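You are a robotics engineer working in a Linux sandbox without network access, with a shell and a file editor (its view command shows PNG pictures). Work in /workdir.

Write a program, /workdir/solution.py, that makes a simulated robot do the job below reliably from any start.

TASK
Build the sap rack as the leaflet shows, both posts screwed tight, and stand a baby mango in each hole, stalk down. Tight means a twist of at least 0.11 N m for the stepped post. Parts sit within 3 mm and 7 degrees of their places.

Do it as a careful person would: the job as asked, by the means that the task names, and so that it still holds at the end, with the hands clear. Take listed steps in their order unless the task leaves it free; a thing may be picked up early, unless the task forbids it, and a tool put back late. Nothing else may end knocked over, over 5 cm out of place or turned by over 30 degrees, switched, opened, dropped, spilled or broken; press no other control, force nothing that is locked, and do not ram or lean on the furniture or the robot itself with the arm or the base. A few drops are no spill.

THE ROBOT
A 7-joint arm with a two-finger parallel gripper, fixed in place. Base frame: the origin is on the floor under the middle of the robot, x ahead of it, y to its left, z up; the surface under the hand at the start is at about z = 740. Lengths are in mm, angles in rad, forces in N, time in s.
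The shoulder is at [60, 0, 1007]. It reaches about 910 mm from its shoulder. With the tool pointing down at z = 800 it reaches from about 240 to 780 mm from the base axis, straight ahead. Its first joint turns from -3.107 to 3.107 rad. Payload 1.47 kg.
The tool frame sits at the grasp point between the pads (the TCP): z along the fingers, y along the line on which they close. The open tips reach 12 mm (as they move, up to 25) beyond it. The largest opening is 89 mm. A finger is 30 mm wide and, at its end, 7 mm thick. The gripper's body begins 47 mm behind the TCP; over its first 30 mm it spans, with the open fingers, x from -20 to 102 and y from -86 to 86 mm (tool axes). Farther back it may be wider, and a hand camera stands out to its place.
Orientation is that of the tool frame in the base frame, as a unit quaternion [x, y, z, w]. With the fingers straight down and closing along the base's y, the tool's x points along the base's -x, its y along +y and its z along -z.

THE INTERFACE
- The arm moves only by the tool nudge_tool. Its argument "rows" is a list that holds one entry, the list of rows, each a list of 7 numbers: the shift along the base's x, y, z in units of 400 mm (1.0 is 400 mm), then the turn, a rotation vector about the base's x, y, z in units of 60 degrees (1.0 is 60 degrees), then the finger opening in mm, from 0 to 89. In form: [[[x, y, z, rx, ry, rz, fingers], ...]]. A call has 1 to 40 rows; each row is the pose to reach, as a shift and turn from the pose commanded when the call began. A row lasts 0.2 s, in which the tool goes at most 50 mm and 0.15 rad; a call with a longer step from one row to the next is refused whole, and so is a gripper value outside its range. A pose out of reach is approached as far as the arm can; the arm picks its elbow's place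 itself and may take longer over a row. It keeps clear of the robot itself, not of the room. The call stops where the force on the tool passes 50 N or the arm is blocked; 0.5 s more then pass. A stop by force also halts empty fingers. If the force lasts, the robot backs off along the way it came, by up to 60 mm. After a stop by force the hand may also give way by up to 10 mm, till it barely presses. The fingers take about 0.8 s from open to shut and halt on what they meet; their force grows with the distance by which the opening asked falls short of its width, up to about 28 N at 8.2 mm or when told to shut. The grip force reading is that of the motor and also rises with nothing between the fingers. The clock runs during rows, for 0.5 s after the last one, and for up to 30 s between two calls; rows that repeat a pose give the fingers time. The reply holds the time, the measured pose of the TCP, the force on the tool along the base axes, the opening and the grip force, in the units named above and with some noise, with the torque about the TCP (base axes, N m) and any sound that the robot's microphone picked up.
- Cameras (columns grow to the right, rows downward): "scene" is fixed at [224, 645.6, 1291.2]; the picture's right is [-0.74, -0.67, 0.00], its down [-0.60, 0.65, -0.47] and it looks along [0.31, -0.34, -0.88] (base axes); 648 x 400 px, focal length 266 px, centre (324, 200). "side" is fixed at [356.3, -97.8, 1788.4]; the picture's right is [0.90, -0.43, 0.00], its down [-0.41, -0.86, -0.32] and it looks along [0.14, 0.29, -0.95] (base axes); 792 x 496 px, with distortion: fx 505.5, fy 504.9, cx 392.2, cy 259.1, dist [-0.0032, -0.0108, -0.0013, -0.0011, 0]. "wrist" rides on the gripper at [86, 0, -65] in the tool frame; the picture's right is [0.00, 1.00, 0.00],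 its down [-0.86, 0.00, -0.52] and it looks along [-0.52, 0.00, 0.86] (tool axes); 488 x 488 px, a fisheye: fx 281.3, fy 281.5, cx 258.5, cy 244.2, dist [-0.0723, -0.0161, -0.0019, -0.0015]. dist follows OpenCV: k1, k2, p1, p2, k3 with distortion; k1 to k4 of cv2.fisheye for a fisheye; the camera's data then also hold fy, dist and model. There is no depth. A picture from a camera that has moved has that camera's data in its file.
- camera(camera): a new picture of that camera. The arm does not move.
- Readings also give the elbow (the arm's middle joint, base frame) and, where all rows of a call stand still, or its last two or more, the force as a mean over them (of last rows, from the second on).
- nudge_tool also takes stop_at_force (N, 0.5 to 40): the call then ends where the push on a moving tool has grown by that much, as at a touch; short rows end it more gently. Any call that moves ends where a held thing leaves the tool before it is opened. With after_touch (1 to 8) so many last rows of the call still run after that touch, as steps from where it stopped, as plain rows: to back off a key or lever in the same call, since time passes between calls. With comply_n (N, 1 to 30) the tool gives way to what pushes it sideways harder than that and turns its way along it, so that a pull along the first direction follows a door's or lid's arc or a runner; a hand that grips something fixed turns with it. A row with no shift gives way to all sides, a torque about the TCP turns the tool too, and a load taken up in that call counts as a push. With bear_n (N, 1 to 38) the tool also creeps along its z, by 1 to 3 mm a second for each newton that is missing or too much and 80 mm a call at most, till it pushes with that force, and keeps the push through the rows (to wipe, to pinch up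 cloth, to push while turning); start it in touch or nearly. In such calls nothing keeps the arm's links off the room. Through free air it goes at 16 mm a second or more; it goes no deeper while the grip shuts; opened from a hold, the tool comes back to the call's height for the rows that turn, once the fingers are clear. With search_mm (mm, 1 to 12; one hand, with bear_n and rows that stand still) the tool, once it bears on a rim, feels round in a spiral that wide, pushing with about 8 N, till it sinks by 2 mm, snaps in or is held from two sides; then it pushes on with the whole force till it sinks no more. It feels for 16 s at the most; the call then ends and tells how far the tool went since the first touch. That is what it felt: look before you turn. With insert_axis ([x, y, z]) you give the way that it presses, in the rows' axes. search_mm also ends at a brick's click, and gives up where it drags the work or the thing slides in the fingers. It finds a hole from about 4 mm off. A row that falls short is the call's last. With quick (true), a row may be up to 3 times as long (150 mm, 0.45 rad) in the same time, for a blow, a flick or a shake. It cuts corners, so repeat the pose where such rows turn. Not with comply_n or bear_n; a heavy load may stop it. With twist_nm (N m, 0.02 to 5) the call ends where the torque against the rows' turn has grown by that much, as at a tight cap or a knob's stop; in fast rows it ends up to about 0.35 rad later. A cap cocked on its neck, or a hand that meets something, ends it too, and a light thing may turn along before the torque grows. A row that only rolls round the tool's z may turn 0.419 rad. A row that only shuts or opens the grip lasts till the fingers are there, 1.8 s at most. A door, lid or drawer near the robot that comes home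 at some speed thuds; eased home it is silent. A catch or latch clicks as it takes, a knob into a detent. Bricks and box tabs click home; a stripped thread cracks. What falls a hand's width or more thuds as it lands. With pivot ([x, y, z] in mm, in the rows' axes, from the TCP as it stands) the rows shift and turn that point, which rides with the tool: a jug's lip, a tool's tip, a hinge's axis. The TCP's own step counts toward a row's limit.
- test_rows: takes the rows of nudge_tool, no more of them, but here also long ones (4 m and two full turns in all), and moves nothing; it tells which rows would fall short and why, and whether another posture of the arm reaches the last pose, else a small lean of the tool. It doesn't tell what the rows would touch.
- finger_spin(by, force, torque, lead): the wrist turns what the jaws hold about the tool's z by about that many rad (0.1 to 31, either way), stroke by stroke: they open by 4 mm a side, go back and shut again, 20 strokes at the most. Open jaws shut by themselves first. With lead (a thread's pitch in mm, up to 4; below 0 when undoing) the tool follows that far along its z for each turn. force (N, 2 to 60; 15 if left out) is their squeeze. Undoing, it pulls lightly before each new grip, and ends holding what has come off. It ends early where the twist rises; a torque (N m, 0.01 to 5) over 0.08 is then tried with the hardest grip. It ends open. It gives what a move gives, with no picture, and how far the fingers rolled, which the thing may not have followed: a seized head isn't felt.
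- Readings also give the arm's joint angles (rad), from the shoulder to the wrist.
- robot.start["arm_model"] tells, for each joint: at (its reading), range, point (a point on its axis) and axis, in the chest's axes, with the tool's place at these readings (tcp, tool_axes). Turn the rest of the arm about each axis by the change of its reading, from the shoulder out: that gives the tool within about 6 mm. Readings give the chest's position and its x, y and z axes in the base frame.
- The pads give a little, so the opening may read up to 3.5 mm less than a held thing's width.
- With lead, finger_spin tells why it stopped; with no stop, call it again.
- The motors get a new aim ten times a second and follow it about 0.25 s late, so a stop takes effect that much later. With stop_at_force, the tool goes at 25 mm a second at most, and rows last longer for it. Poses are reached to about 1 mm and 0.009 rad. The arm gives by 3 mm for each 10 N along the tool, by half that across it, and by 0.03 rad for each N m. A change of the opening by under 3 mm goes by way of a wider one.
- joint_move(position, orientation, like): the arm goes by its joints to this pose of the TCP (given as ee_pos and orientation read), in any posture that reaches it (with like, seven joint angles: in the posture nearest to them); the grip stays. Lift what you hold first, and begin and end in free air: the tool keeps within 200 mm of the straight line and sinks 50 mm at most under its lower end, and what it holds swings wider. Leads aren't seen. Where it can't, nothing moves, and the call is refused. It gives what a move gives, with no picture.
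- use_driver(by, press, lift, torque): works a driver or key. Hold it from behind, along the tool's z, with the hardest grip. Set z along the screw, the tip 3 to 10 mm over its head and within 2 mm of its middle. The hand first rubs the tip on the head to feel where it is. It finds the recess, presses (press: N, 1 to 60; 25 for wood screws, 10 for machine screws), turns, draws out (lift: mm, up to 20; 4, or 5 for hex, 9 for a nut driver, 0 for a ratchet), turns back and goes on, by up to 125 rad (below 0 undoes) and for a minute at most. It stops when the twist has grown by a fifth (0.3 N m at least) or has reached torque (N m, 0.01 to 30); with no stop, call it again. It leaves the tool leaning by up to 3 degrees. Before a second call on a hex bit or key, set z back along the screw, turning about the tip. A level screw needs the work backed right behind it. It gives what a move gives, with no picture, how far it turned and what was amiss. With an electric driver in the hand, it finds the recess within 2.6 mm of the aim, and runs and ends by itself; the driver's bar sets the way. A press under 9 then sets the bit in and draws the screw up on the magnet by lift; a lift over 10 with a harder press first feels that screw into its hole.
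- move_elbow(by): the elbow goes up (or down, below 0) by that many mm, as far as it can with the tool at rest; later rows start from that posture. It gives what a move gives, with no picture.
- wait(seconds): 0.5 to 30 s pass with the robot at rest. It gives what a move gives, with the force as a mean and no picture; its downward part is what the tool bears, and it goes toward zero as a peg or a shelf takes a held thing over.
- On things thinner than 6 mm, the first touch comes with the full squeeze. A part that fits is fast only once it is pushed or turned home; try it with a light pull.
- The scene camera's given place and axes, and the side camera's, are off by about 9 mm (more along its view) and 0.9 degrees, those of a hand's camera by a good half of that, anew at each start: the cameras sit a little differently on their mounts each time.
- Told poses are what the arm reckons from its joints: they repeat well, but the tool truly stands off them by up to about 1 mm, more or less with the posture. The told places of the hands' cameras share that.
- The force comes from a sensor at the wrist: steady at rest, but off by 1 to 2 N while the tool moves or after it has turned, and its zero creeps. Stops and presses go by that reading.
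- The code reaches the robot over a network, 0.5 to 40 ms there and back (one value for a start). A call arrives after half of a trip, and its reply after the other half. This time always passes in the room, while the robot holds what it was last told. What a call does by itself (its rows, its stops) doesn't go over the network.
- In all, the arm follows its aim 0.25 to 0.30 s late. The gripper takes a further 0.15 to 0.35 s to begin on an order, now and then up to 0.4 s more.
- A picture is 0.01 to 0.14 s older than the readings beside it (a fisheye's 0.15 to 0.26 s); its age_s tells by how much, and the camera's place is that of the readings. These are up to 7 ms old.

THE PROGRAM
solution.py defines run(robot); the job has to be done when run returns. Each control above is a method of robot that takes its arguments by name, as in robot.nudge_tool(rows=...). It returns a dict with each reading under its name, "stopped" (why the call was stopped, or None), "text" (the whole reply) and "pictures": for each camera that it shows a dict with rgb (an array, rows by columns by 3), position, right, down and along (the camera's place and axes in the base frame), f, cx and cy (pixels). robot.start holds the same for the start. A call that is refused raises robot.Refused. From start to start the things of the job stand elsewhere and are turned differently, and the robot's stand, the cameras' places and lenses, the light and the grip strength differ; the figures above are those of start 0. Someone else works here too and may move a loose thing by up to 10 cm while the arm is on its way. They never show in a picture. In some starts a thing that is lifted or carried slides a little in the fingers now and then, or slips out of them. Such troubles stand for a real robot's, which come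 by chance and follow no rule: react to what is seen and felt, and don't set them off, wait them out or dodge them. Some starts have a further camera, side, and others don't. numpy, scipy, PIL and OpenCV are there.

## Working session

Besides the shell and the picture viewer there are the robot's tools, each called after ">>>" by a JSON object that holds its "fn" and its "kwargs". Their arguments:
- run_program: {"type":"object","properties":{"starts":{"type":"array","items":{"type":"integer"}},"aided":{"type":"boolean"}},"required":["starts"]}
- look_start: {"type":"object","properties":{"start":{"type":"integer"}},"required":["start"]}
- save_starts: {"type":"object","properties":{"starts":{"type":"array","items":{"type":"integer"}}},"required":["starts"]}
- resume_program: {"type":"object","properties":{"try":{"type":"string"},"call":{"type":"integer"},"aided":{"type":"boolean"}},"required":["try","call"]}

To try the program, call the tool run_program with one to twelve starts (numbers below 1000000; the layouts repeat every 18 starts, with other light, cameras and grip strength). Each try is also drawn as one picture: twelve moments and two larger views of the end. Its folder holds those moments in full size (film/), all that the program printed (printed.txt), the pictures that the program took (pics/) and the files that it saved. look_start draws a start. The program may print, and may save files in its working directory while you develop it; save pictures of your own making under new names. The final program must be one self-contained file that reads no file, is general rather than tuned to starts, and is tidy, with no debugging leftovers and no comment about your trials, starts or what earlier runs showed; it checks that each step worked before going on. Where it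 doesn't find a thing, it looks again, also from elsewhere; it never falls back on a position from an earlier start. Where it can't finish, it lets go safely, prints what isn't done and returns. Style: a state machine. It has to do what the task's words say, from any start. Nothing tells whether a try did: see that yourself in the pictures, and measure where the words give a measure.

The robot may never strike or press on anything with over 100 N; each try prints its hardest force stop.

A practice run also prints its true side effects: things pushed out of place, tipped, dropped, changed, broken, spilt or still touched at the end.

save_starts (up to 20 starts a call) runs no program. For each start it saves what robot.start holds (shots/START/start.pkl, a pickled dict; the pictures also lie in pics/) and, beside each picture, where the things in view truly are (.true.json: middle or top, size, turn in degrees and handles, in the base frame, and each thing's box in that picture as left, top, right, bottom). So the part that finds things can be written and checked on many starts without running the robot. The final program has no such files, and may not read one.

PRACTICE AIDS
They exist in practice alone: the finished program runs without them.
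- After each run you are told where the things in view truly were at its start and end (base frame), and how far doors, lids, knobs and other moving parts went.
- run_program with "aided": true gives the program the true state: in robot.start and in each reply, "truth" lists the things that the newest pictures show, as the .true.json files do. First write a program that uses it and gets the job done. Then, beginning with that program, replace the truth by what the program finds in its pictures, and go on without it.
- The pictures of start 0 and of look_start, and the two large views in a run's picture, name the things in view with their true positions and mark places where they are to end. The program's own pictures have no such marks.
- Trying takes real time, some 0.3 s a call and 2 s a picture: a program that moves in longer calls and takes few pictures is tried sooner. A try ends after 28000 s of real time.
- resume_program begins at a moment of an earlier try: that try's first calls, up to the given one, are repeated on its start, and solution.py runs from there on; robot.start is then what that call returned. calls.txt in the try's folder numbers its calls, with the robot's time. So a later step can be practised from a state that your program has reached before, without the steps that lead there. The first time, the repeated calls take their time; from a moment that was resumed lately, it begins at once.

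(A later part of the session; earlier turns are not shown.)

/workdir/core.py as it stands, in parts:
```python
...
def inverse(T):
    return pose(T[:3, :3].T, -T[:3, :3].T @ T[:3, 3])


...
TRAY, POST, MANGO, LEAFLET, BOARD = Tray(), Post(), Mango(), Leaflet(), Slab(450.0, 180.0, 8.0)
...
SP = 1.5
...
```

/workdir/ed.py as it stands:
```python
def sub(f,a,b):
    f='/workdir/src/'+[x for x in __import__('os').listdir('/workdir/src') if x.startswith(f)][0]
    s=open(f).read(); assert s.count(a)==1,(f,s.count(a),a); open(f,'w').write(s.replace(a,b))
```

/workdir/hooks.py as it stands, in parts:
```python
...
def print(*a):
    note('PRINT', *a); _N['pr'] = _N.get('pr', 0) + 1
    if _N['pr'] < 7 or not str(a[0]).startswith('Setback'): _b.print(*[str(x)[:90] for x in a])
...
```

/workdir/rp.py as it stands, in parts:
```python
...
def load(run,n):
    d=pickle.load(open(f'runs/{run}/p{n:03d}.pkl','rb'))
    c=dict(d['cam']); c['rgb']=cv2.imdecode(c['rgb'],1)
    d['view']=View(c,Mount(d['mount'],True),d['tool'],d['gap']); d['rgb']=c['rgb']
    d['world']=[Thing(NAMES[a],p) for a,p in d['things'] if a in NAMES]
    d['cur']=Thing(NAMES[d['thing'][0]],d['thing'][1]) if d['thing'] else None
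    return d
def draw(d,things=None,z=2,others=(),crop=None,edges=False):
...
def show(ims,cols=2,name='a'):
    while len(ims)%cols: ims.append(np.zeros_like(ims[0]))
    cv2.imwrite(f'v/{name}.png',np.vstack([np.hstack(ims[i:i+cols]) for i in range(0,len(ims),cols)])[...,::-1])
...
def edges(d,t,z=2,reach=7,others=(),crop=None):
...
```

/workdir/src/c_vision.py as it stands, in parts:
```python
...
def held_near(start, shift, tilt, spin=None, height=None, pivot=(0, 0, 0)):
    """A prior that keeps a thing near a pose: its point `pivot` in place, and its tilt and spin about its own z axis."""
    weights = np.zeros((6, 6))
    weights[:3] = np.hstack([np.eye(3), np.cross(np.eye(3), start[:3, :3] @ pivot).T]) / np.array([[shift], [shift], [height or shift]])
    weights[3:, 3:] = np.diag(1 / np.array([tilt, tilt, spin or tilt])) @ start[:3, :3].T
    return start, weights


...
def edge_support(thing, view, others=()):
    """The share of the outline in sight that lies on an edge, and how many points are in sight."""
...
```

```bash
cd /workdir && sed -n 290,520p src/h_*.py; cat hooks.py; cat rp.py; cat lg.sh sm.sh build.sh ed.py
```

```text
            raise Setback(f'the {thing.shape.name} is not seen in the fingers')
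        thing.pose = view.tool @ inverse(self.hold)
        if max(length(seen.at - thing.at), 35 * length(turn_between(thing.pose, seen.pose))) > HANDLING[thing.shape].doubt:
            thing.pose, self.hold = seen.pose, inverse(seen.pose) @ view.tool
        return view

    def carry(self):
        """Brings the part over its goal, planning anew if it has slid in the fingers."""
        thing = self.thing
        self.see_in_hand()
        for _ in range(3):
            planned = self.hold
            options = [self.site.placing(thing, planned, self.arm.joints, seated) for seated in (True, False)]
            if not any(options):
                break
            visit, self.goal = min(filter(None, options), key=lambda option: option[0].cost)
            self.travel(visit)
            view = self.see_in_hand()
            if length(planned[:3, 3] - self.hold[:3, 3]) < 2.5 and length(turn_between(planned, self.hold)) < 0.07:
                self.aim(view, visit.way)
                return self.set_down if self.goal.seat is None else {POST: self.screw, MANGO: self.stand}.get(thing.shape, self.slip_on)
        raise Setback(f'the {thing.shape.name} cannot be brought to its place')

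    def aim(self, view, way):
        """Sets the part right above its goal, going by the picture."""
        rack = self.site.rack
        on_rack = inverse(rack.pose) @ self.goal.pose
        if self.goal.seat is not None and self.thing.shape not in (REST, GUIDE):     # a rail hides the rack
            others = self.world.things + [self.thing]
            fit([rack], [view], [held_near(rack.pose, 0.3, 0.0005, 0.001, 0.2)], (3, 2), others)
            rack.likeness = likeness(rack, [view], others)
            self.rack_in_doubt = rack.likeness < 0.6 * self.SURE
            if self.rack_in_doubt:
                raise Setback('the rack is not seen under the hand')
        self.goal.pose = rack.pose @ on_rack
        self.expect(self.arm.move(shifted(self.goal.pose, way) @ self.hold, step=5))
        self.way_out = self.arm.pose

    # ------------------------------------------------------------ states: putting parts in

    def above_goal(self):
        return (self.arm.pose @ inverse(self.hold))[2, 3] - self.goal.pose[2, 3]

    def move_part(self, height, step, aside=(0, 0, 0), **options):
        """Brings the part to `height` above its goal."""
        stopped = self.arm.move(shifted(self.goal.pose, height * UP + aside) @ self.hold, step, **options)
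        if not self.grips():
            raise Setback(f'the {self.thing.shape.name} slipped out')
        return stopped

    def lower(self, free, end, force):
        """Goes down to `free` mm above the goal, then slowly on to `end` or till the part touches."""
        for height, step in ((free + 10, 5), (free, 5), (end, 1.6)):
            if self.move_part(height, step, stop_at_force=force if height == end else 4):
                break

    def feel_in(self, home, force):
        """Presses the part down, and while it stays over `home` mm high, tries again a little aside."""
        for radius, bearing in [(0, 0)] + list(itertools.product((1.8, 3.6), degrees(0, 180, 60, 240, 120, 300))):
            aside = radius * turn(bearing * UP) @ self.site.rack.pose[:3, 1]
            if self.above_goal() > home and radius:
                self.move_part(self.above_goal() + 5, 2, aside)
            if self.above_goal() > home:
                self.move_part(-4, 1.6, aside, stop_at_force=force)
        if self.above_goal() > home:
            raise Setback(f'the {self.thing.shape.name} does not go down to its place')

    def let_go(self, opening):
        self.thing.pose = self.arm.pose @ inverse(self.hold)
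        self.world.things.append(self.thing)
        self.hold = None
        self.arm.fingers(opening, rows=4)
        self.back_out()

    def set_down(self):
        """Rests the part where it is easier to take up again."""
        self.lower(8, -4, 2.5)
        self.let_go(HANDLING[self.thing.shape].opening)
        return self.locate

    def screw(self):
        """Feels the post onto its stud and screws it tight."""
        self.lower(14, 0, 2.5)
        self.feel_in(5.5, 6)
        if self.above_goal() < 0.5:
            raise Setback('the post did not meet its stud')
        self.thing.pose = self.arm.pose @ inverse(self.hold)
        centred = hand_down(place(self.thing.pose, (0, 0, 70)), heading(-self.arm.pose[:3, 0]))
        self.arm.fingers(32)
        self.arm.move(centred, step=3)
        self.hold = inverse(self.thing.pose) @ self.arm.pose
        self.way_out = shifted(centred, 60 * UP)
        tight = any('torque' in (self.arm.call('finger_spin', by=25, force=20, torque=0.2, lead=1.0) or '') for _ in range(4))
        self.let_go(HANDLING[POST].release)
        if not tight:
            raise Setback('the post did not come tight')
        return self.check

    def slip_on(self):
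        """Lowers a rail over the posts."""
        self.lower(Post.HEIGHT + 3 - self.thing.shape.seat, -4, 2.5)
        self.feel_in(2.5, 5)
        self.let_go(HANDLING[self.thing.shape].release)
        return self.check

    def stand(self):
        """Lowers a mango into its hole as far as the fingers can go, and lets it slide home."""
        self.lower(25, 0, 2.5)
        if self.above_goal() > 12:
            raise Setback('the mango met something on its way into the hole')
        self.let_go(self.arm.gap + 7)
        self.thing.pose = seated_mango(self.goal.seat, spin_in(self.goal.seat, self.thing))
        return self.check_mango

    def straighten(self):
        """Eases a leaning mango up in its hole, turns it upright and seats it again."""
        seat = self.site.nearest_seat(self.thing)
        self.goal = Goal(seated_mango(seat, spin_in(seat, self.thing)), 0, seat)
        self.arm.shift(6 * UP, step=2)
        self.move_part(7, 2)
        self.move_part(5, 1)
        self.move_part(-2, 0.7, stop_at_force=1.2)
        self.way_out = shifted(self.arm.pose, 60 * UP)
        self.let_go(self.arm.gap + 10)
        return self.check_mango

    # ------------------------------------------------------------ states: checking and ending

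    def in_place(self, thing):
        seat = self.site.nearest_seat(thing)
        return length(thing.at - seat[:3, 3]) < 2.6 and angle_between(thing.axis, seat[:3, 2]) < np.radians(5.5)

    def accept(self, thing):
        self.site.rack.riders.append(thing)
        self.follow_rack(self.views)
        self.planner.whim = 0.0
        return self.choose

    def check(self):
        """Looks whether a post or a rail sits in its place, and where the rack is now."""
        thing, rack, others = self.thing, self.site.rack, self.world.things
        seat = inverse(rack.pose) @ self.goal.seat
        self.arm.fingers(89, rows=1)
        self.views = self.look_at_rack()
        if thing.shape is not POST:
            self.follow_rack(self.views)
            fit([thing], self.views, [held_near(thing.pose, 5, 0.1, 0.3)], (8, 4, 2), others)
            thing.likeness = likeness(thing, self.views, others)
            if thing.likeness < self.SURE or not self.in_place(thing):
                raise Setback(f'the {thing.shape.name} does not sit right')
        thing.pose = rack.pose @ seat
        return self.accept(thing)

    def check_mango(self):
        """Looks whether a mango stands upright in its hole."""
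        mango = self.thing
        self.arm.fingers(89, rows=1)
        self.views = self.look_at([mango.at + 15 * UP] * 2, 150)
        self.follow_rack(self.views)
        if settle_in_seat(mango, self.site.nearest_seat(mango), self.views, self.world.things) < self.SURE:
            self.world.things.remove(mango)
            raise Setback('the mango is not seen in its hole')
        if not self.in_place(mango) and mango.straightenings < 4:
            mango.straightenings += 1
            self.plan = self.site.by_the_top(mango, self.arm.joints)
            if self.plan:
                return self.grasp
        return self.accept(mango)

    def inspect(self):
        """Has a last look at the whole rack, and lifts the hand clear."""
        rack = self.site.rack
        self.views = self.look_at([place(rack.pose, (x, 0, 90)) for x in (-110, 0, 110)], 170)
        if not self.follow_rack(self.views):
            return self.choose
        for mango in self.world.of(MANGO):
            views = best_views(mango, self.views, self.world.things, 2)
            mango.likeness = likeness(mango, views, self.world.things)
            if mango in rack.riders and mango.likeness < self.SURE and self.rounds < self.MOST_ROUNDS:
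                rack.riders.remove(mango)
                self.thing = mango
                return self.check_mango
        self.arm.shift(60 * UP)
        askew = sum(not self.in_place(thing) for thing in rack.riders)
        print(f'The sap rack is built and filled, but {askew} mango(es) still lean.' if askew else 'The sap rack is built and filled.')
        return None

    def recover(self):
        """Gets the hand clear after a setback, and takes the work up again."""
        if self.thing:
            self.thing.setbacks += 1
        if self.hold is not None and not self.grips():
            return self.find_dropped
        self.back_out()
        if self.hold is not None:
            return self.put_back if self.rack_in_doubt or self.thing.setbacks % 3 == 0 else self.carry
        return self.choose if self.arm.mount.known else self.survey

    def put_back(self):
        """Returns the part in the hand to where it was taken from."""
        pick = self.plan.pick
        self.travel(pick)
        self.way_out = pick.hover
        self.arm.move(self.taken_at, step=4, stop_at_force=3)
        self.let_go(self.plan.opening)
        return self.choose

    def find_dropped(self):
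        """Looks for a part that has left the fingers, round the place below them."""
        shape, spot = self.thing.shape, [*self.arm.pose[:2, 3], TABLE + 30]
        self.hold = None
        self.arm.fingers(self.arm.gap)
        self.back_out()
        self.arm.fingers(89, rows=1)
        self.views = self.look_at([np.array(spot)] * 3, 240)
        self.follow_rack(self.views)
        self.take_stock(self.views, spot, shape.size + 260, (shape,), self.SURE)
        return self.choose

    def give_up(self):
        """Puts down what is held, gets the hand clear and tells what is left to do."""
        missing = [shape.name for shape, _ in self.site.open_seats()] if self.site else ['everything']
        print('Not done. Still to be put in place:', ', '.join(missing))
        if self.hold is not None and self.grips():
            self.back_out()
            self.put_back()
        return None


def run(robot):
    Job(robot).run()


# ================================================================ development hooks
import time as _time, pickle as _pickle, builtins as _b, traceback as _tb
np.set_printoptions(precision=1, suppress=True, linewidth=200)
_f = open('log.txt', 'a'); _N = {'calls': 0, 'pics': 0, 'truth': [], 'job': None}
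def note(*a): _b.print(*a, file=_f, flush=True)
def print(*a):
    note('PRINT', *a); _N['pr'] = _N.get('pr', 0) + 1
    if _N['pr'] < 7 or not str(a[0]).startswith('Setback'): _b.print(*[str(x)[:90] for x in a])
def _tr(thing):
    c = {REST: (0, 0, 9), GUIDE: (0, 0, 9), TRAY: (0, 0, 8), POST: (0, 0, 51), LEAFLET: (0, 96.5, 132.5)}.get(thing.shape, (0, 0, 0))
    c = place(thing.pose, c); name = {LEAFLET: 'sap rack leaflet'}.get(thing.shape, thing.shape.name)
    k = 2 if thing.shape in (POST, MANGO) else 0; d = thing.pose[:3, k] * (-1 if thing.shape is MANGO else 1)
    s = f'{name[-6:]} {c} y{np.degrees(heading(d)):.1f} e{np.degrees(np.arcsin(d[2])):.1f} lk{thing.likeness:.2f}'
    T = [t for t in _N['truth'] if t['name'] == name]
    if T:
        t = min(T, key=lambda t: length(t['centre'] - c))
        s += f" | err {c - t['centre']} true y{t['yaw']:.0f} t{t['tilt']}"
    return s
class _Robot:
    def __init__(s, r): s.r, s.start, s.Refused = r, r.start, r.Refused
    def __getattr__(s, name):
        def f(**k):
            _N['calls'] += 1; o = {a: b for a, b in k.items() if a not in ('rows', 'like', 'position', 'orientation', 'camera', 'seconds')}
            try: r = getattr(s.r, name)(**k)
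            except s.Refused as e: note(f'  #{_N["calls"]} {name} REFUSED', e, k if name == 'joint_move' else ''); raise
            if r.get('truth'): _N['truth'] = r['truth']
            if name == 'camera':
                _N['pics'] += 1; j = _N['job']; c = dict(r['pictures']['wrist']); c['rgb'] = cv2.imencode('.png', c['rgb'])[1]
                _pickle.dump(dict(cam=c, tool=j.arm.pose, gap=j.arm.gap, mount=j.arm.mount.correction, truth=r.get('truth'), hold=j.hold, thing=j.thing and (j.thing.shape.name, j.thing.pose),
                    things=[(t.shape.name, t.pose) for t in j.world.things]), open(f'p{_N["pics"]:03d}.pkl', 'wb'))
                note(f'  #{_N["calls"]} pic {_N["pics"]}')
            elif name != 'wait':
                x = {a: b for a, b in r.items() if a not in _KEYS and not a.startswith('stopped')}
                like = f' dq{np.abs(np.array(k["like"]) - r["joint angles"]).max():.2f} J{np.array(r["joint angles"])}' if name == 'joint_move' else ''
                note(f'  #{_N["calls"]} {name[:6]} t{r["time"]:.0f} {np.array(r["ee_pos"])} F{np.array(r.get("mean force", r["contact_force"]))} g{r["finger_gap"]}/{r["gripper_force"]}{like}', o or '', r['stopped'] or '', x or '')
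            return r
        return f
_KEYS = ['stopped', 'text', 'time', 'ee_pos', 'orientation', 'contact_force', 'wrist_torque', 'finger_gap', 'gripper_force', 'joint angles', 'elbow', 'chest position', 'chest axes', 'pictures', 'truth', 'mean force', "joints allow a turn about the tool's z of"]
def _wrap(name):
    f = getattr(Job, name)
    def g(self, *a, **k):
        t0 = _time.process_time()
        if name not in ('see_in_hand', 'aim'): note(f'== {name} after #{_N["calls"]}')
        try: return f(self, *a, **k)
        finally:
            if name in ('calibrate', 'map_out', 'search', 'find_dropped'):
                note('   mount', self.arm.mount.correction[:3, 3], np.degrees(turn_between(pose(), self.arm.mount.correction)))
                for t in self.world.things:
                    if t.shape.name != 'slab' or t.shape is SHIRTS: note('   ', _tr(t))
            elif name in ('locate', 'see_in_hand', 'check', 'check_mango', 'grasp', 'straighten'):
                note(f'   >{name}', _tr(self.thing))
                if name == 'locate' and self.plan: note(f'   plan cost {self.plan.cost:.1f} slant {np.degrees(np.arccos(np.clip(-self.plan.hold[2, 2], -1, 1))):.0f} roll {np.degrees(np.arcsin(self.plan.pick.tool[2, 1])):.0f} cam {self.plan.hold[2, 0] < 0} pull {self.plan.pull}')
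                if name == 'see_in_hand' and self.hold is not None: X = inverse(self.hold); note('   inhand', X[:3, 3], np.degrees(turn_between(inverse(self.plan.hold), X)))
                if name[:5] == 'check': note('   >rack', _tr(self.site.rack), 'local', local(self.site.rack.pose, self.thing.at), np.degrees(self.thing.axis[:2]))
            elif name == 'aim': note('   goal', self.goal.pose[:3, 3], _tr(self.site.rack))
            if _time.process_time() - t0 > 8: note(f'   cpu {_time.process_time() - t0:.0f}s')
    setattr(Job, name, g)
for _n in 'survey calibrate map_out search choose locate grasp haul see_in_hand carry aim set_down screw slip_on stand check check_mango inspect recover give_up straighten put_back find_rack find_dropped'.split():
    if hasattr(Job, _n): _wrap(_n)
def run(robot):
    _N['truth'] = robot.start.get('truth') or []
    Job.MOST_SETBACKS = 8
    j = _N['job'] = Job(_Robot(robot))
    try: j.run()
    except Exception: note(_tb.format_exc()); _b.print('CRASH', _tb.format_exc()[-400:])
    note('END', _N['calls'], 'calls', _N['pics'], 'pics', j.setbacks, 'setbacks', f'cpu {_time.process_time():.0f}')
"""replay helpers for pNNN.pkl files"""
import pickle, sys
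from core import *
np.set_printoptions(precision=1, suppress=True, linewidth=200)
NAMES={s.name:s for s in (REST,GUIDE,TRAY,POST,MANGO,LEAFLET)}
def load(run,n):
    d=pickle.load(open(f'runs/{run}/p{n:03d}.pkl','rb'))
    c=dict(d['cam']); c['rgb']=cv2.imdecode(c['rgb'],1)
    d['view']=View(c,Mount(d['mount'],True),d['tool'],d['gap']); d['rgb']=c['rgb']
    d['world']=[Thing(NAMES[a],p) for a,p in d['things'] if a in NAMES]
    d['cur']=Thing(NAMES[d['thing'][0]],d['thing'][1]) if d['thing'] else None
    return d
def draw(d,things=None,z=2,others=(),crop=None,edges=False):
    im=cv2.resize(d['rgb'],None,fx=z,fy=z,interpolation=cv2.INTER_CUBIC); v=d['view']
    for t in (d['world'] if things is None else things):
        o=visible_outline(t,v,others)
        if len(o[0]):
            for u in v.project(place(t.pose,o[0])): cv2.circle(im,tuple(int(x) for x in np.round((u+.5)*z-.5)),1,(255,0,0),-1)
    if crop is not None:
        c=((v.project(crop[0])+.5)*z).astype(int); r=crop[1]
        im=cv2.copyMakeBorder(im,r,r,r,r,cv2.BORDER_CONSTANT); c=np.clip(c,0,488*z); im=im[c[1]:c[1]+2*r,c[0]:c[0]+2*r]
    return im
def show(ims,cols=2,name='a'):
    while len(ims)%cols: ims.append(np.zeros_like(ims[0]))
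    cv2.imwrite(f'v/{name}.png',np.vstack([np.hstack(ims[i:i+cols]) for i in range(0,len(ims),cols)])[...,::-1])
def truth_of(d,name,near):
    T=[t for t in d['truth'] if t['name']==name]
    return min(T,key=lambda t:length(np.array(t['centre'])-near))
def edges(d,t,z=2,reach=7,others=(),crop=None):
    im=cv2.resize(np.clip(255*(d['rgb']/255.)**0.7*(0.7+0.3*d['view'].open[...,None]),0,255).astype(np.uint8),None,fx=z,fy=z,interpolation=cv2.INTER_CUBIC); v=d['view']
    o=visible_outline(t,v,others)
    if len(o[0])>3:
        m=match_edges(t,v,o,reach); uv=v.project(m.points); n=unit(v.project(m.points+0.1*o[1]@t.pose[:3,:3].T)-uv)
        for u,k,off,s in zip(uv,n,m.offset,m.strength):
            f=lambda p:tuple(int(x) for x in np.round((p+.5)*z-.5))
            cv2.circle(im,f(u),1,(255,0,0),-1)
            if s>0.06: cv2.circle(im,f(u+k*off),1,(0,255,255),-1)
    if crop is not None:
        c=((v.project(crop[0])+.5)*z).astype(int); r=crop[1]
        im=cv2.copyMakeBorder(im,r,r,r,r,cv2.BORDER_CONSTANT); c=np.clip(c,0,488*z); im=im[c[1]:c[1]+2*r,c[0]:c[0]+2*r]
    return im
def inhand_pics(run):
    import glob
    out=[]
    for f in sorted(glob.glob(f'runs/{run}/p*.pkl')):
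        d=pickle.load(open(f,'rb'))
        if d['hold'] is not None: out.append((int(f[-7:-4]),d['thing'][0]))
    return out
#!/bin/bash
# lg.sh run from to : condensed log
f=$(ls -d /workdir/runs/$1*|head -1)/log.txt
sed -n "${2:-1},${3:-9999}p" $f | grep -v ' pic [0-9]*$x' | sed -e "s/the force on the tool changed by as much as was asked; the commanded pose now lies on the row's line, as far along as the tool got/FSTOP/; s/; the commanded pose is now the measured one//; s/{'stop_at_force': \([0-9.]*\)}/sf\1/; s/{'by': 25, 'force': 20, 'torque': 0.2, 'lead': 1.0}//; s/  */ /g" | cut -c1-${W:-200}
#!/bin/bash
# summary of runs: states sequence + checks
for d in /workdir/runs/$1*; do f=$d/log.txt; echo "--- $(basename $d): $(tail -1 $f)"
grep -n '^==\|PRINT' $f | sed 's/ after #[0-9]*//; s/== //; s/PRINT Setback//' | grep -v ':choose\|:grasp\|:carry\|:survey\|:calibrate\|:recover' | cut -c1-70| sed 's/check_mango/cm/; s/locate/L/; s/straighten/STR/' | tr '\n' ' '; echo
[ -n "$2" ] && grep -A1 '>check_mango' $f | grep -v '^--' | sed 's/.*lk\(....\) | err \(.*\) true y.* t\(.*\)/\1 \2 t\3/' | paste - - | sed 's/\t.*local/ local/; s/  */ /g'
done
#!/bin/bash
cd /workdir; cat src/[a-z]_*.py > core.py; cat core.py hooks.py > solution.py; python3 -c "import core"
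def sub(f,a,b):
    f='/workdir/src/'+[x for x in __import__('os').listdir('/workdir/src') if x.startswith(f)][0]
    s=open(f).read(); assert s.count(a)==1,(f,s.count(a),a); open(f,'w').write(s.replace(a,b))
```

```bash
cd /workdir && python3 - <<'E'
from ed import sub
sub('d','SP = 1.5\n','')
sub('d','held_near(mango.pose, SP,','held_near(mango.pose, 1.5,')
E
./build.sh; ./sm.sh 019_start2; W=170 ./lg.sh 019_start2 105 215
```

```text
--- 019_start2: END 1044 calls 235 pics 7 setbacks cpu 201
31:map_out 47:L 85:screw 95:check 104:L 118:: the stepped post is not where it was. 122:L 137:: the stepped post is not where it was. 141:L 168:: the stepped post is not seen in the fingers. 170:put_back 176:L 186:L 200:: the stepped post is not where it was. 204:L 241:set_down 247:L 276:screw 286:check 295:L 324:slip_on 330:check 339:L 369:slip_on 375:check 384:L 417:stand 423:cm 446:STR 454:cm 463:L 498:stand 504:cm 525:STR 533:cm 554:STR 562:cm 583:STR 591:cm 600:L 636:stand 642:cm 665:STR 673:cm 682:L 716:stand 722:cm 743:STR 751:cm 760:L 798:set_down 804:L 843:stand 849:cm 858:find_rack 866:inspect 874:find_rack 880:inspect 888:find_rack 894:inspect 902:find_rack 912:: the rack is not where it was. 915:find_rack 923:inspect 931:find_rack 941:: the rack is not where it was. 944:find_rack 952:inspect 960:find_rack 966:inspect 974:find_rack 984:inspect 992:find_rack 1002:inspect 1009:cm 1030:: the fingers missed the baby mango. 1032:find_dropped 1055:find_rack 1062:search 1090:search 1117:search 1144:search 1172:search 1204:search 1232:L 1241:give_up 1242:PRINT Not done. Still to be put in place: baby mango 
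 #82 nudge_ t209 [637.2 141.2 909.7] F[ 0.3 0. -0.1] g88.7/0.0 
 #83 joint_ t212 [ 803.2 -108.8 904.5] F[ 0.1 -0.3 -0.2] g88.7/0.0 dq0.05 J[-0.2 1. -0. 0.8 0.2 1.1 2.3] 
 #85 pic 21
 #86 joint_ t215 [739.3 -29.4 896.6] F[ 0.1 -0.2 -0.2] g88.7/0.1 dq0.02 J[ 0.1 0.8 -0. 1.2 -0.5 1.2 2.2] 
 #87 joint_ t216 [744.9 39.4 887.2] F[ 0.2 -0.5 -0.5] g88.7/0.0 dq0.03 J[ 0.4 0.7 -0.1 1.5 -1.2 1.1 2.1] 
 #89 pic 22
 >locate d post [823.8 -97.1 797. ] y-63.2 e89.7 lk0.96 | err [-0.2 -0.1 -2. ] true y139 t0
 plan cost 11.5 slant 60 roll -0 cam False pull None
== grasp after #89
 #90 nudge_ t221 [744.8 39.4 887.1] F[ 0.1 -0.3 -0.3] g45.9/0.0 
 #91 joint_ t222 [816.1 -85.8 891.9] F[-0.3 -0.1 -0.4] g45.9/0.0 dq0.03 J[ 0.1 0.9 -0. 1.3 -1.3 0.8 1.9] 
 #93 pic 23
 >grasp d post [823.8 -97.2 797.1] y-72.1 e89.4 lk0.96 | err [-0.2 -0.2 -1.9] true y139 t0
PRINT Setback: the stepped post is not where it was.
== recover after #93
 #94 nudge_ t224 [816.3 -86.3 891.7] F[-0.1 0. -0.2] g45.9/0.0 
== choose after #94
== locate after #94
 #95 nudge_ t227 [816.3 -86.3 891.7] F[-0.1 -0.2 -0.3] g88.7/0.1 
 #96 joint_ t228 [767.1 0.6 835.8] F[ 0.2 -0.4 -0.3] g88.7/0.1 dq0.01 J[ 0.3 0.9 -0. 1.4 -1.3 1. 2.1] 
 #98 pic 24
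 #99 joint_ t231 [738.3 -49.1 890.7] F[ 0.1 -0.5 -0.4] g88.7/0.0 dq0.03 J[ 0.1 0.8 -0. 1.2 -0.5 1.2 2.2] 
 #100 joint_ t233 [ 803.5 -108.6 907.5] F[ 0.3 -0.7 -1. ] g88.7/0.2 dq0.02 J[-0.2 1. 0.1 0.8 0.1 1.1 2.4] 
 #102 pic 25
 >locate d post [824. -96.9 797. ] y-24.2 e89.6 lk0.98 | err [ 0. 0.1 -2. ] true y139 t0
 plan cost 12.1 slant 60 roll 0 cam False pull None
== grasp after #102
 #103 nudge_ t239 [ 803.5 -108.6 907.5] F[ 0.1 -0.3 -0.7] g45.9/0.1 
 #104 joint_ t241 [734.3 -87.6 960.2] F[-0.1 0. -0.4] g45.9/0.0 dq0.02 J[ 0. 0.7 -0. 1.2 -0.5 1.2 2.1] 
 #105 joint_ t243 [817. -84.9 878.8] F[-0.1 -0.1 -0.2] g45.9/0.0 dq0.04 J[ 0.2 0.9 -0.1 1.2 -1.2 0.9 1.9] 
 #107 pic 26
 >grasp d post [823.9 -97. 797.4] y-44.4 e89.5 lk0.98 | err [-0.1 -0. -1.6] true y139 t0
PRINT Setback: the stepped post is not where it was.
== recover after #107
 #108 nudge_ t245 [817.4 -86.1 878.8] F[ 0.3 -0.4 -0.5] g45.9/0.1 
== choose after #108
== locate after #108
 #109 nudge_ t248 [817.4 -86. 878.7] F[-0. -0.1 -0.4] g88.7/0.1 
 #110 joint_ t249 [767.5 0.9 836.4] F[ 0.1 -0.2 -0.5] g88.7/0.1 dq0.06 J[ 0.3 0.9 -0.1 1.4 -1.2 1. 2.1] 
 #112 pic 27
 #113 joint_ t252 [738.2 -48. 890. ] F[ 0.2 -0.1 -0.8] g88.7/0.0 dq0.04 J[ 0.1 0.8 0. 1.2 -0.5 1.2 2.2] 
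 #114 joint_ t254 [ 803.1 -108.7 907.8] F[ 0.5 -0.5 -0.4] g88.7/0.1 dq0.01 J[-0.2 1. 0.1 0.8 0.2 1.1 2.4] 
 #116 pic 28
 >locate d post [823.9 -96.9 796.6] y-1.2 e89.7 lk0.95 | err [-0.1 0.1 -2.4] true y139 t0
 plan cost 12.3 slant 72 roll 0 cam False pull None
== grasp after #116
 #117 nudge_ t259 [ 803.8 -108.6 907.7] F[ 0.1 -0.4 -1. ] g45.9/0.0 
 #118 joint_ t260 [732.4 -98.1 960.4] F[ 0.4 -0.2 -0.4] g45.9/0.1 dq0.01 J[-0.2 0.8 0.1 1. 0.2 1.4 2.4] 
 #119 joint_ t262 [734.6 -86.2 960.1] F[ 0.5 -0.1 -0.8] g45.9/0.1 dq0.04 J[ 0.1 0.8 -0.1 1.1 -0.5 1.3 2.2] 
 #120 joint_ t263 [735.7 -74.7 959.9] F[ 0.2 -0.3 -0.1] g45.9/0.1 dq0.05 J[ 0.3 0.8 -0.2 1.3 -1.2 1.4 2.1] 
 #121 joint_ t265 [817.4 -82.9 875.6] F[ 0.1 -0.2 -0.4] g45.9/0.1 dq0.06 J[ 0.2 1. -0.2 1.1 -1.3 1.1 2.1] 
 #123 pic 29
 #124 nudge_ t268 [809.9 -92.3 844. ] F[-0.1 0.1 0.1] g45.9/0.2 sf5 
 #126 pic 30
 #127 nudge_ t274 [808.9 -96.8 807.1] F[-0.4 0.1 0. ] g45.9/0.4 sf5 
 #128 nudge_ t276 [808.4 -97. 807.3] F[-0.5 0.6 1.5] g20.8/28.0 
 #129 nudge_ t278 [808.4 -97.2 820.5] F[ 0.3 -0.3 -0.3] g20.8/27.5 sf4.5 
 #130 nudge_ t279 [817.8 -83.2 875.5] F[ 0.1 -0.4 0. ] g20.8/28.2 
 >grasp d post [823.7 -96.8 797.7] y-57.2 e89.4 lk0.95 | err [ 2.7 -7.8 -69.3] true y139 t0
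== carry after #130
 #132 pic 31
 >see_in_hand d post [823.7 -96.8 797.7] y-57.2 e89.4 lk0.34 | err [ 2.7 -6.8 -69.3] true y139 t0
 inhand [-55.7 -13.8 24.5] [ 59. -0.5 -18.9]
PRINT Setback: the stepped post is not seen in the fingers.
== recover after #132
== put_back after #132
 #133 joint_ t281 [817.7 -83.3 875.5] F[ 0. -0.6 0.1] g20.8/27.4 dq0.04 J[ 0.2 1. -0.2 1.1 -1.3 1.1 2.1] 
 #134 nudge_ t286 [808.4 -97.1 807.4] F[ 0.1 0.8 -0.1] g20.8/28.1 sf3 
 #135 nudge_ t287 [808.4 -97.1 807.4] F[ 0. 0.3 -0.1] g45.9/0.1 
 #136 nudge_ t289 [816.6 -83. 875.6] F[-0.2 0.3 -0.1] g45.9/0.0 
== choose after #136
== locate after #136
 #137 nudge_ t292 [816.6 -83.3 875.6] F[ 0. 0.1 -0.3] g88.3/0.1 
 #138 joint_ t293 [766.7 1.2 836.2] F[ 0.4 0.1 -0.1] g88.3/0.1 dq0.06 J[ 0.3 0.9 -0.1 1.4 -1.3 1. 2.1] 
 #140 pic 32
 #141 joint_ t296 [735.7 -77.2 890.4] F[ 0.2 -0.1 0.1] g88.3/0.1 dq0.01 J[-0.2 0.5 -0.1 1.8 -1.6 -0.1 1.6] 
 #142 joint_ t298 [ 725.5 -153. 836.4] F[ 0.1 0.3 -0.2] g88.3/0.0 dq0.02 J[-0.6 1.1 0. 1.2 -1.7 -0.9 1. ] 
 #144 pic 33
 >locate d post [826. -96.4 799.7] y-65.3 e89.4 lk0.17 | err [15. 6.6 0.7] true y139 t0
 plan cost 12.3 slant 72 roll 0 cam False pull None
== choose after #144
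== locate after #144
 #145 nudge_ t303 [ 725.6 -153.5 836.2] F[ 0.1 0.3 -0.4] g88.3/0.1 
 #146 joint_ t305 [ 674.7 -181.9 891.2] F[ 0.2 0.4 -0.1] g88.3/0.1 dq0.03 J[-0.7 0.9 0.1 1.4 -1.8 -0.9 1. ] 
 #148 pic 34
 #149 joint_ t309 [ 848. -232.6 958.5] F[-0.4 0.2 -0.5] g88.3/0.0 dq0.01 J[-0.5 0.9 0.2 1.3 -1.1 0. -0.7] 
 #150 joint_ t311 [790.3 -91.6 908.7] F[ 0.3 -0.3 -1. ] g88.3/0.1 dq0.01 J[-0.3 0.8 0.3 1.1 -0.4 1. -2.5] 
 #152 pic 35
 >locate d post [ 810.8 -103.1 794.3] y99.7 e89.9 lk0.91 | err [-0.2 -0.1 -4.7] true y139 t0
 plan cost 12.5 slant 25 roll 0 cam False pull None
== grasp after #152
 #153 nudge_ t317 [790.4 -91.5 909. ] F[ 0.3 0.1 -0.8] g45.6/0.0 
 #154 joint_ t320 [ 804.2 -103. 895.6] F[ 0.3 0.3 -0.6] g45.6/0.0 dq0.01 J[-0.1 0.8 -0.1 1.3 0.2 0.7 -0.2] 
 #156 pic 36
 >grasp d post [ 810.9 -103.2 794.3] y-16.2 e89.9 lk0.91 | err [-0.1 -0.2 -4.7] true y139 t0
PRINT Setback: the stepped post is not where it was.
== recover after #156
 #157 nudge_ t322 [ 804.1 -103. 895.4] F[ 0.4 0.3 -0.5] g45.6/0.1 
== choose after #157
== locate after #157
 #158 nudge_ t324 [ 804.1 -103. 895.5] F[ 0.3 0.4 -0.5] g88.7/0.1 
 #159 joint_ t328 [790.7 -92. 904.5] F[ 0.3 0.1 -0.9] g88.7/0.1 dq0.01 J[-0.3 0.8 0.3 1.1 -0.4 1. -2.5] 
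 #161 pic 37
 #162 joint_ t331 [ 728.7 -123.9 890. ] F[ 0.4 0.1 -0.4] g88.7/0.0 dq0.01 J[-0.5 0.7 0.2 1.5 0.6 0.9 -2.4] 
 #163 joint_ t333 [ 712.2 -160.1 833.2] F[0.3 0.1 0.1] g88.7/0.0 dq0.01 J[-0.5 0.7 0.1 1.8 1.6 0.7 -2.3] 
 #165 pic 38
 >locate d post [ 811. -103.1 794. ] y-84.7 e89.6 lk0.91 | err [ 0. -0.1 -5. ] true y139 t0
 plan cost 12.6 slant 25 roll 0 cam True pull None
== grasp after #165
 #166 nudge_ t337 [ 712.3 -159.7 833.2] F[ 0.3 -0. -0.3] g45.9/0.0 
 #167 joint_ t338 [ 712.5 -159.9 925.2] F[ 0.1 -0.1 -0.5] g45.9/0.0 dq0.00 J[-0.5 0.5 0.1 1.8 1.6 0.8 -2.3] 
```

```bash
cd /workdir && cat > t21.py <<'E'
from rp import *
ims=[]
for n in (23,26,29,30,31,36):
    d=load('019_start2',n); t=d['cur']
    if d['hold'] is not None: t.pose=d['tool']@inverse(d['hold'])
    ims.append(edges(d,t,2,4,d['world'],crop=(t.middle,220)))
    print(n,edge_support(t,d['view'],d['world']), edge_support(t,d['view'],()))
show(ims,3)
E
python3 t21.py
```

```text
23 (0.2571939527988434, 17) (0.21240991353988647, 30)
26 (0.2142857164144516, 14) (0.1666666716337204, 30)
29 (0.3752010464668274, 10) (0.7566318511962891, 38)
30 (0.575148344039917, 10) (0.6437870860099792, 40)
31 (0.13993121683597565, 23) (0.13993121683597565, 23)
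36 (0.031229883432388306, 10) (0.42942899465560913, 31)
```

View /workdir/v/a.png

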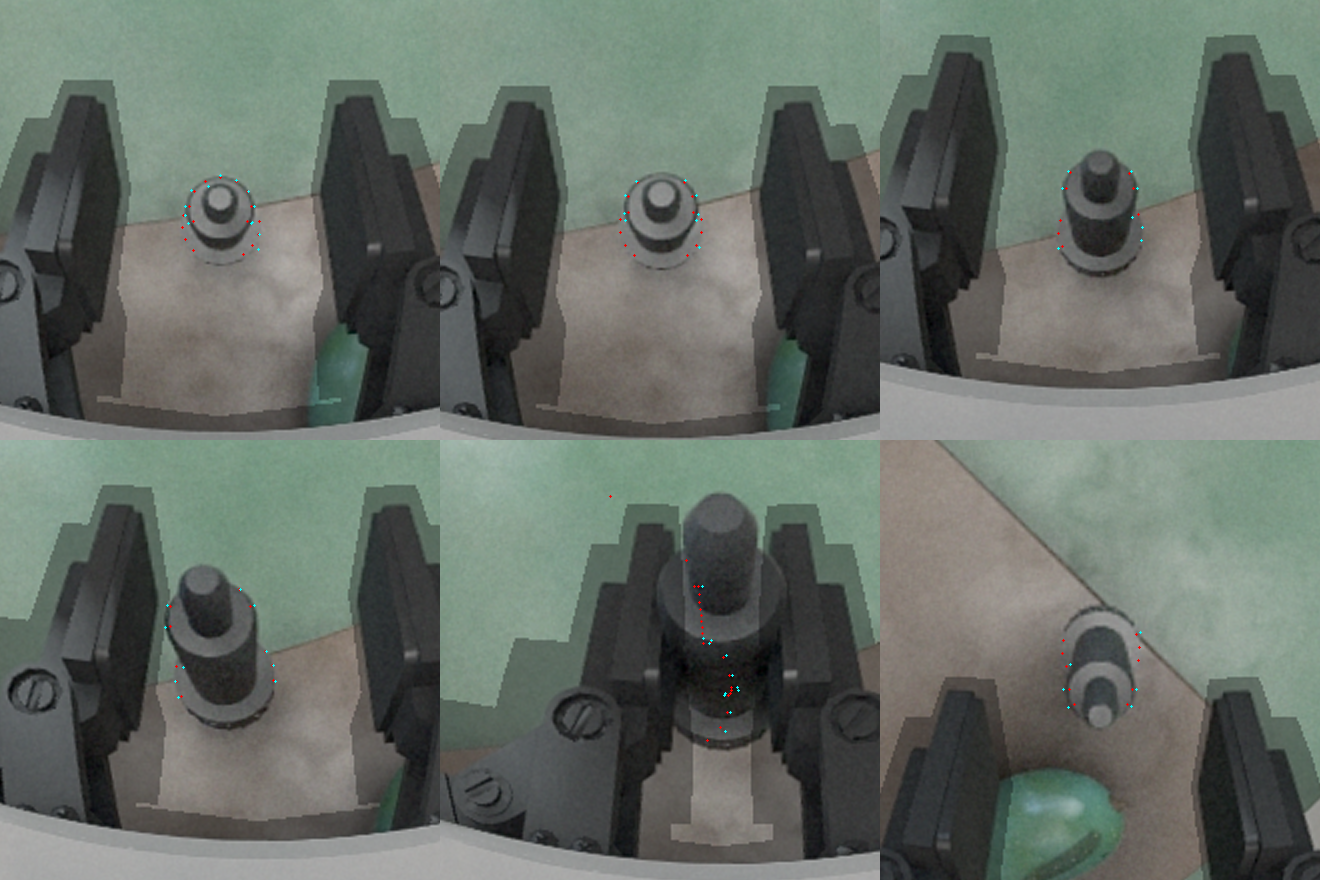

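```bash
cd /workdir && W=150 ./lg.sh 019_start2 849 890 | grep -v joint_; cat > t22.py <<'E'
from rp import *
import sys
ims=[]
for n in map(int,sys.argv[2:]):
    d=load(sys.argv[1],n); W=d['world']
    print(n,[(t.shape.name[:5],)+tuple(np.round(edge_support(t,d['view'],W),2).tolist()) for t in W if t.shape is not LEAFLET])
    ims.append(draw(d,[t for t in W if t.shape is not LEAFLET],z=1.5,others=W))
show(ims,2)
E
```

```text
== check_mango after #709
 #710 nudge_ t1193 [427.9 348.7 954.5] F[-0.4 -0.2 0. ] g88.7/0.0 
 #713 pic 136
 #716 pic 137
 >check_mango mango [436.4 355.4 818.8] y-68.7 e-85.0 lk0.68 | err [-0.6 0.4 -1.2] true y-64 t90
 >rack p tray [543.7 248. 754.3] y-45.1 e-0.0 lk0.58 | err [-0.3 0. -1.7] true y-45 t0 local [-151.8 -0.1 72.5] [-1.8 4.6]
== choose after #716
== find_rack after #716
 #719 pic 138
 #724 pic 139
== choose after #724
== inspect after #724
 #727 pic 140
 #730 pic 141
 #733 pic 142
== choose after #733
== find_rack after #733
 #736 pic 143
 #739 pic 144
== choose after #739
== inspect after #739
 #742 pic 145
 #745 pic 146
 #748 pic 147
== choose after #748
== find_rack after #748
 #751 pic 148
```

```bash
cd /workdir && python3 t22.py 019_start2 139 140 141 142
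```

```text
139 [('drip ', 1.0, 36.0), ('stepp', 0.0, 0.0), ('stepp', 0.0, 0.0), ('rest ', 1.0, 27.0), ('guide', 0.97, 66.0), ('baby ', 0.43, 85.0), ('baby ', 0.39, 82.0), ('baby ', 0.09, 56.0), ('baby ', 0.0, 0.0), ('baby ', 0.0, 0.0)]
140 [('drip ', 0.96, 55.0), ('stepp', 0.0, 0.0), ('stepp', 0.0, 0.0), ('rest ', 0.0, 0.0), ('guide', 0.97, 94.0), ('baby ', 0.73, 14.0), ('baby ', 0.78, 9.0), ('baby ', 0.13, 72.0), ('baby ', 0.65, 74.0), ('baby ', 0.71, 102.0)]
141 [('drip ', 0.98, 55.0), ('stepp', 0.5, 4.0), ('stepp', 0.0, 0.0), ('rest ', 0.6, 5.0), ('guide', 0.98, 110.0), ('baby ', 0.36, 75.0), ('baby ', 0.33, 71.0), ('baby ', 0.22, 88.0), ('baby ', 0.6, 84.0), ('baby ', 0.71, 82.0)]
142 [('drip ', 0.94, 57.0), ('stepp', 0.0, 0.0), ('stepp', 0.0, 0.0), ('rest ', 0.0, 0.0), ('guide', 0.93, 90.0), ('baby ', 0.42, 86.0), ('baby ', 0.2, 90.0), ('baby ', 0.02, 62.0), ('baby ', 0.54, 13.0), ('baby ', 0.8, 5.0)]
```

View /workdir/v/a.png

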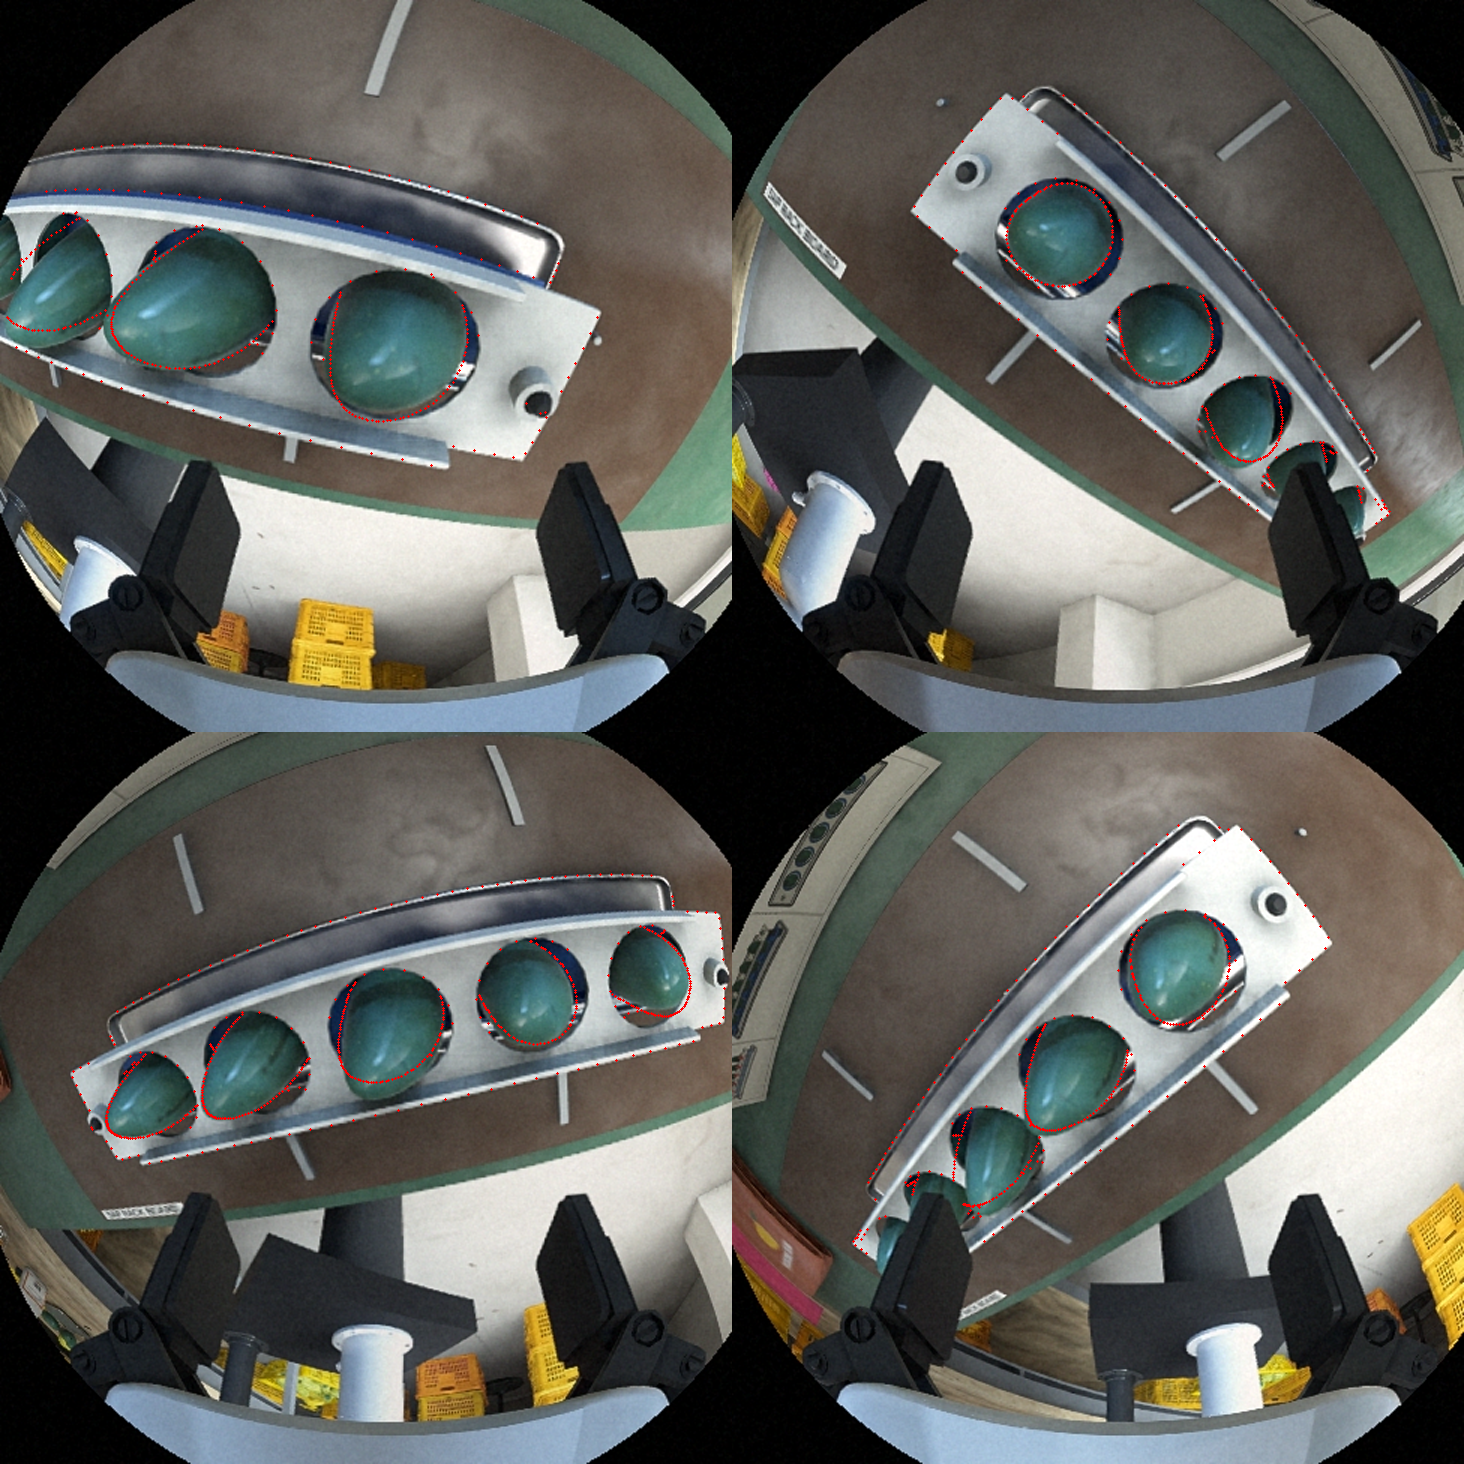

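```bash
cd /workdir && ls runs; for d in runs/01[4-9]*; do echo "-- $d"; grep -m1 mount $d/log.txt; grep -m3 -A3 mount $d/log.txt | grep -v mount | head -3 | sed 's/.*lk/lk/' ; grep '>locate  *mango' $d/log.txt | sed 's/.*| err//; s/true.*//' | tr '\n' ' '; echo; done 2>/dev/null
```

```text
002_start4
003_start5
004_start5
005_start5
006_start5
007_start5
008_start15
009_start12
010_start22
010_start24
010_start28
010_start30
010_start32
010_start35
011_start5
012_start5
013_start5
014_start0
015_start0
016_start0
017_start1
017_start2
018_start1
019_start1
019_start2
-- runs/014_start0
   mount [0. 0. 0.] [0. 0. 0.]
lk0.00
lk0.00 | err [ 2.1  3.1 -2. ] true y-45 t0
lk0.00 | err [ 4.1  5.1 -2. ] true y-45 t0

-- runs/015_start0
   mount [ 0.3 -1.9 -1.3] [-0.9  0.2  0.1]
lk0.95 | err [ 0.8 -0.9  0.3] true y-45 t0
lk0.00 | err [ 0.1 -0.7  0. ] true y-45 t0
lk0.00 | err [ 0.2 -0.9 -0.2] true y-45 t0

-- runs/016_start0

-- runs/017_start1
   mount [-3.3  0.3  0.7] [-0.1 -0.5 -0.3]
lk0.94 | err [0.2 0.3 0.2] true y-45 t0
lk0.00 | err [-0.1  0.  -0.2] true y-45 t0
lk0.00 | err [-0.3  0.3 -0.8] true y-45 t0
 [ 0.3  0.2 -0.8]   [ 0.7  0.3 -0.5]   [-0.1 -0.4 -1. ]  
-- runs/017_start2
   mount [ 0.2 -2.7  3.1] [ 0.  -0.2 -0. ]
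lk0.98 | err [ 0.6 -0.3 -0.9] true y-45 t0
lk0.00 | err [ 0.   0.7 -0.5] true y-45 t0
lk0.00 | err [ 0.  -0.3 -1.6] true y-45 t0
 [-0.   0.6 -0.5]   [-0.4  0.6 -0.8]   [-0.1  0.4 -0.6]   [-0.7 -0.1 -0.8]  
-- runs/018_start1

-- runs/019_start1
   mount [-3.4  0.4  0.9] [-0.1 -0.4 -0.3]
lk0.94 | err [ 0.3  0.4 -0. ] true y-45 t0
lk0.00 | err [ 0.   0.  -0.6] true y-45 t0
lk0.00 | err [-0.2  0.5 -1. ] true y-45 t0
 [ 0.2  0.3 -0.7]   [ 0.4  0.3 -1.3]   [-0.5 -0.3 -1. ]   [ 0.7  0.2 -0.2]   [ 0.9 -0.1 -0.7]   [-0.2  0.7 -0.5]  
-- runs/019_start2
   mount [ 0.3 -2.3  2.9] [ 0.1 -0.2  0. ]
lk0.97 | err [ 0.6 -0.4 -0.7] true y-45 t0
lk0.00 | err [-0.1  0.6 -0.6] true y-45 t0
lk0.00 | err [ 0.  -0.4 -1.3] true y-45 t0
 [-0.2  0.5 -0.8]   [-0.2  0.7 -1.1]   [-0.2  0.4 -1.1]   [-0.5  0.1 -1.3]   [-0.7  0.1 -1.2]   [ 0.1  0.4 -1.1]   [-32.5  17.4 -28.7]  
```

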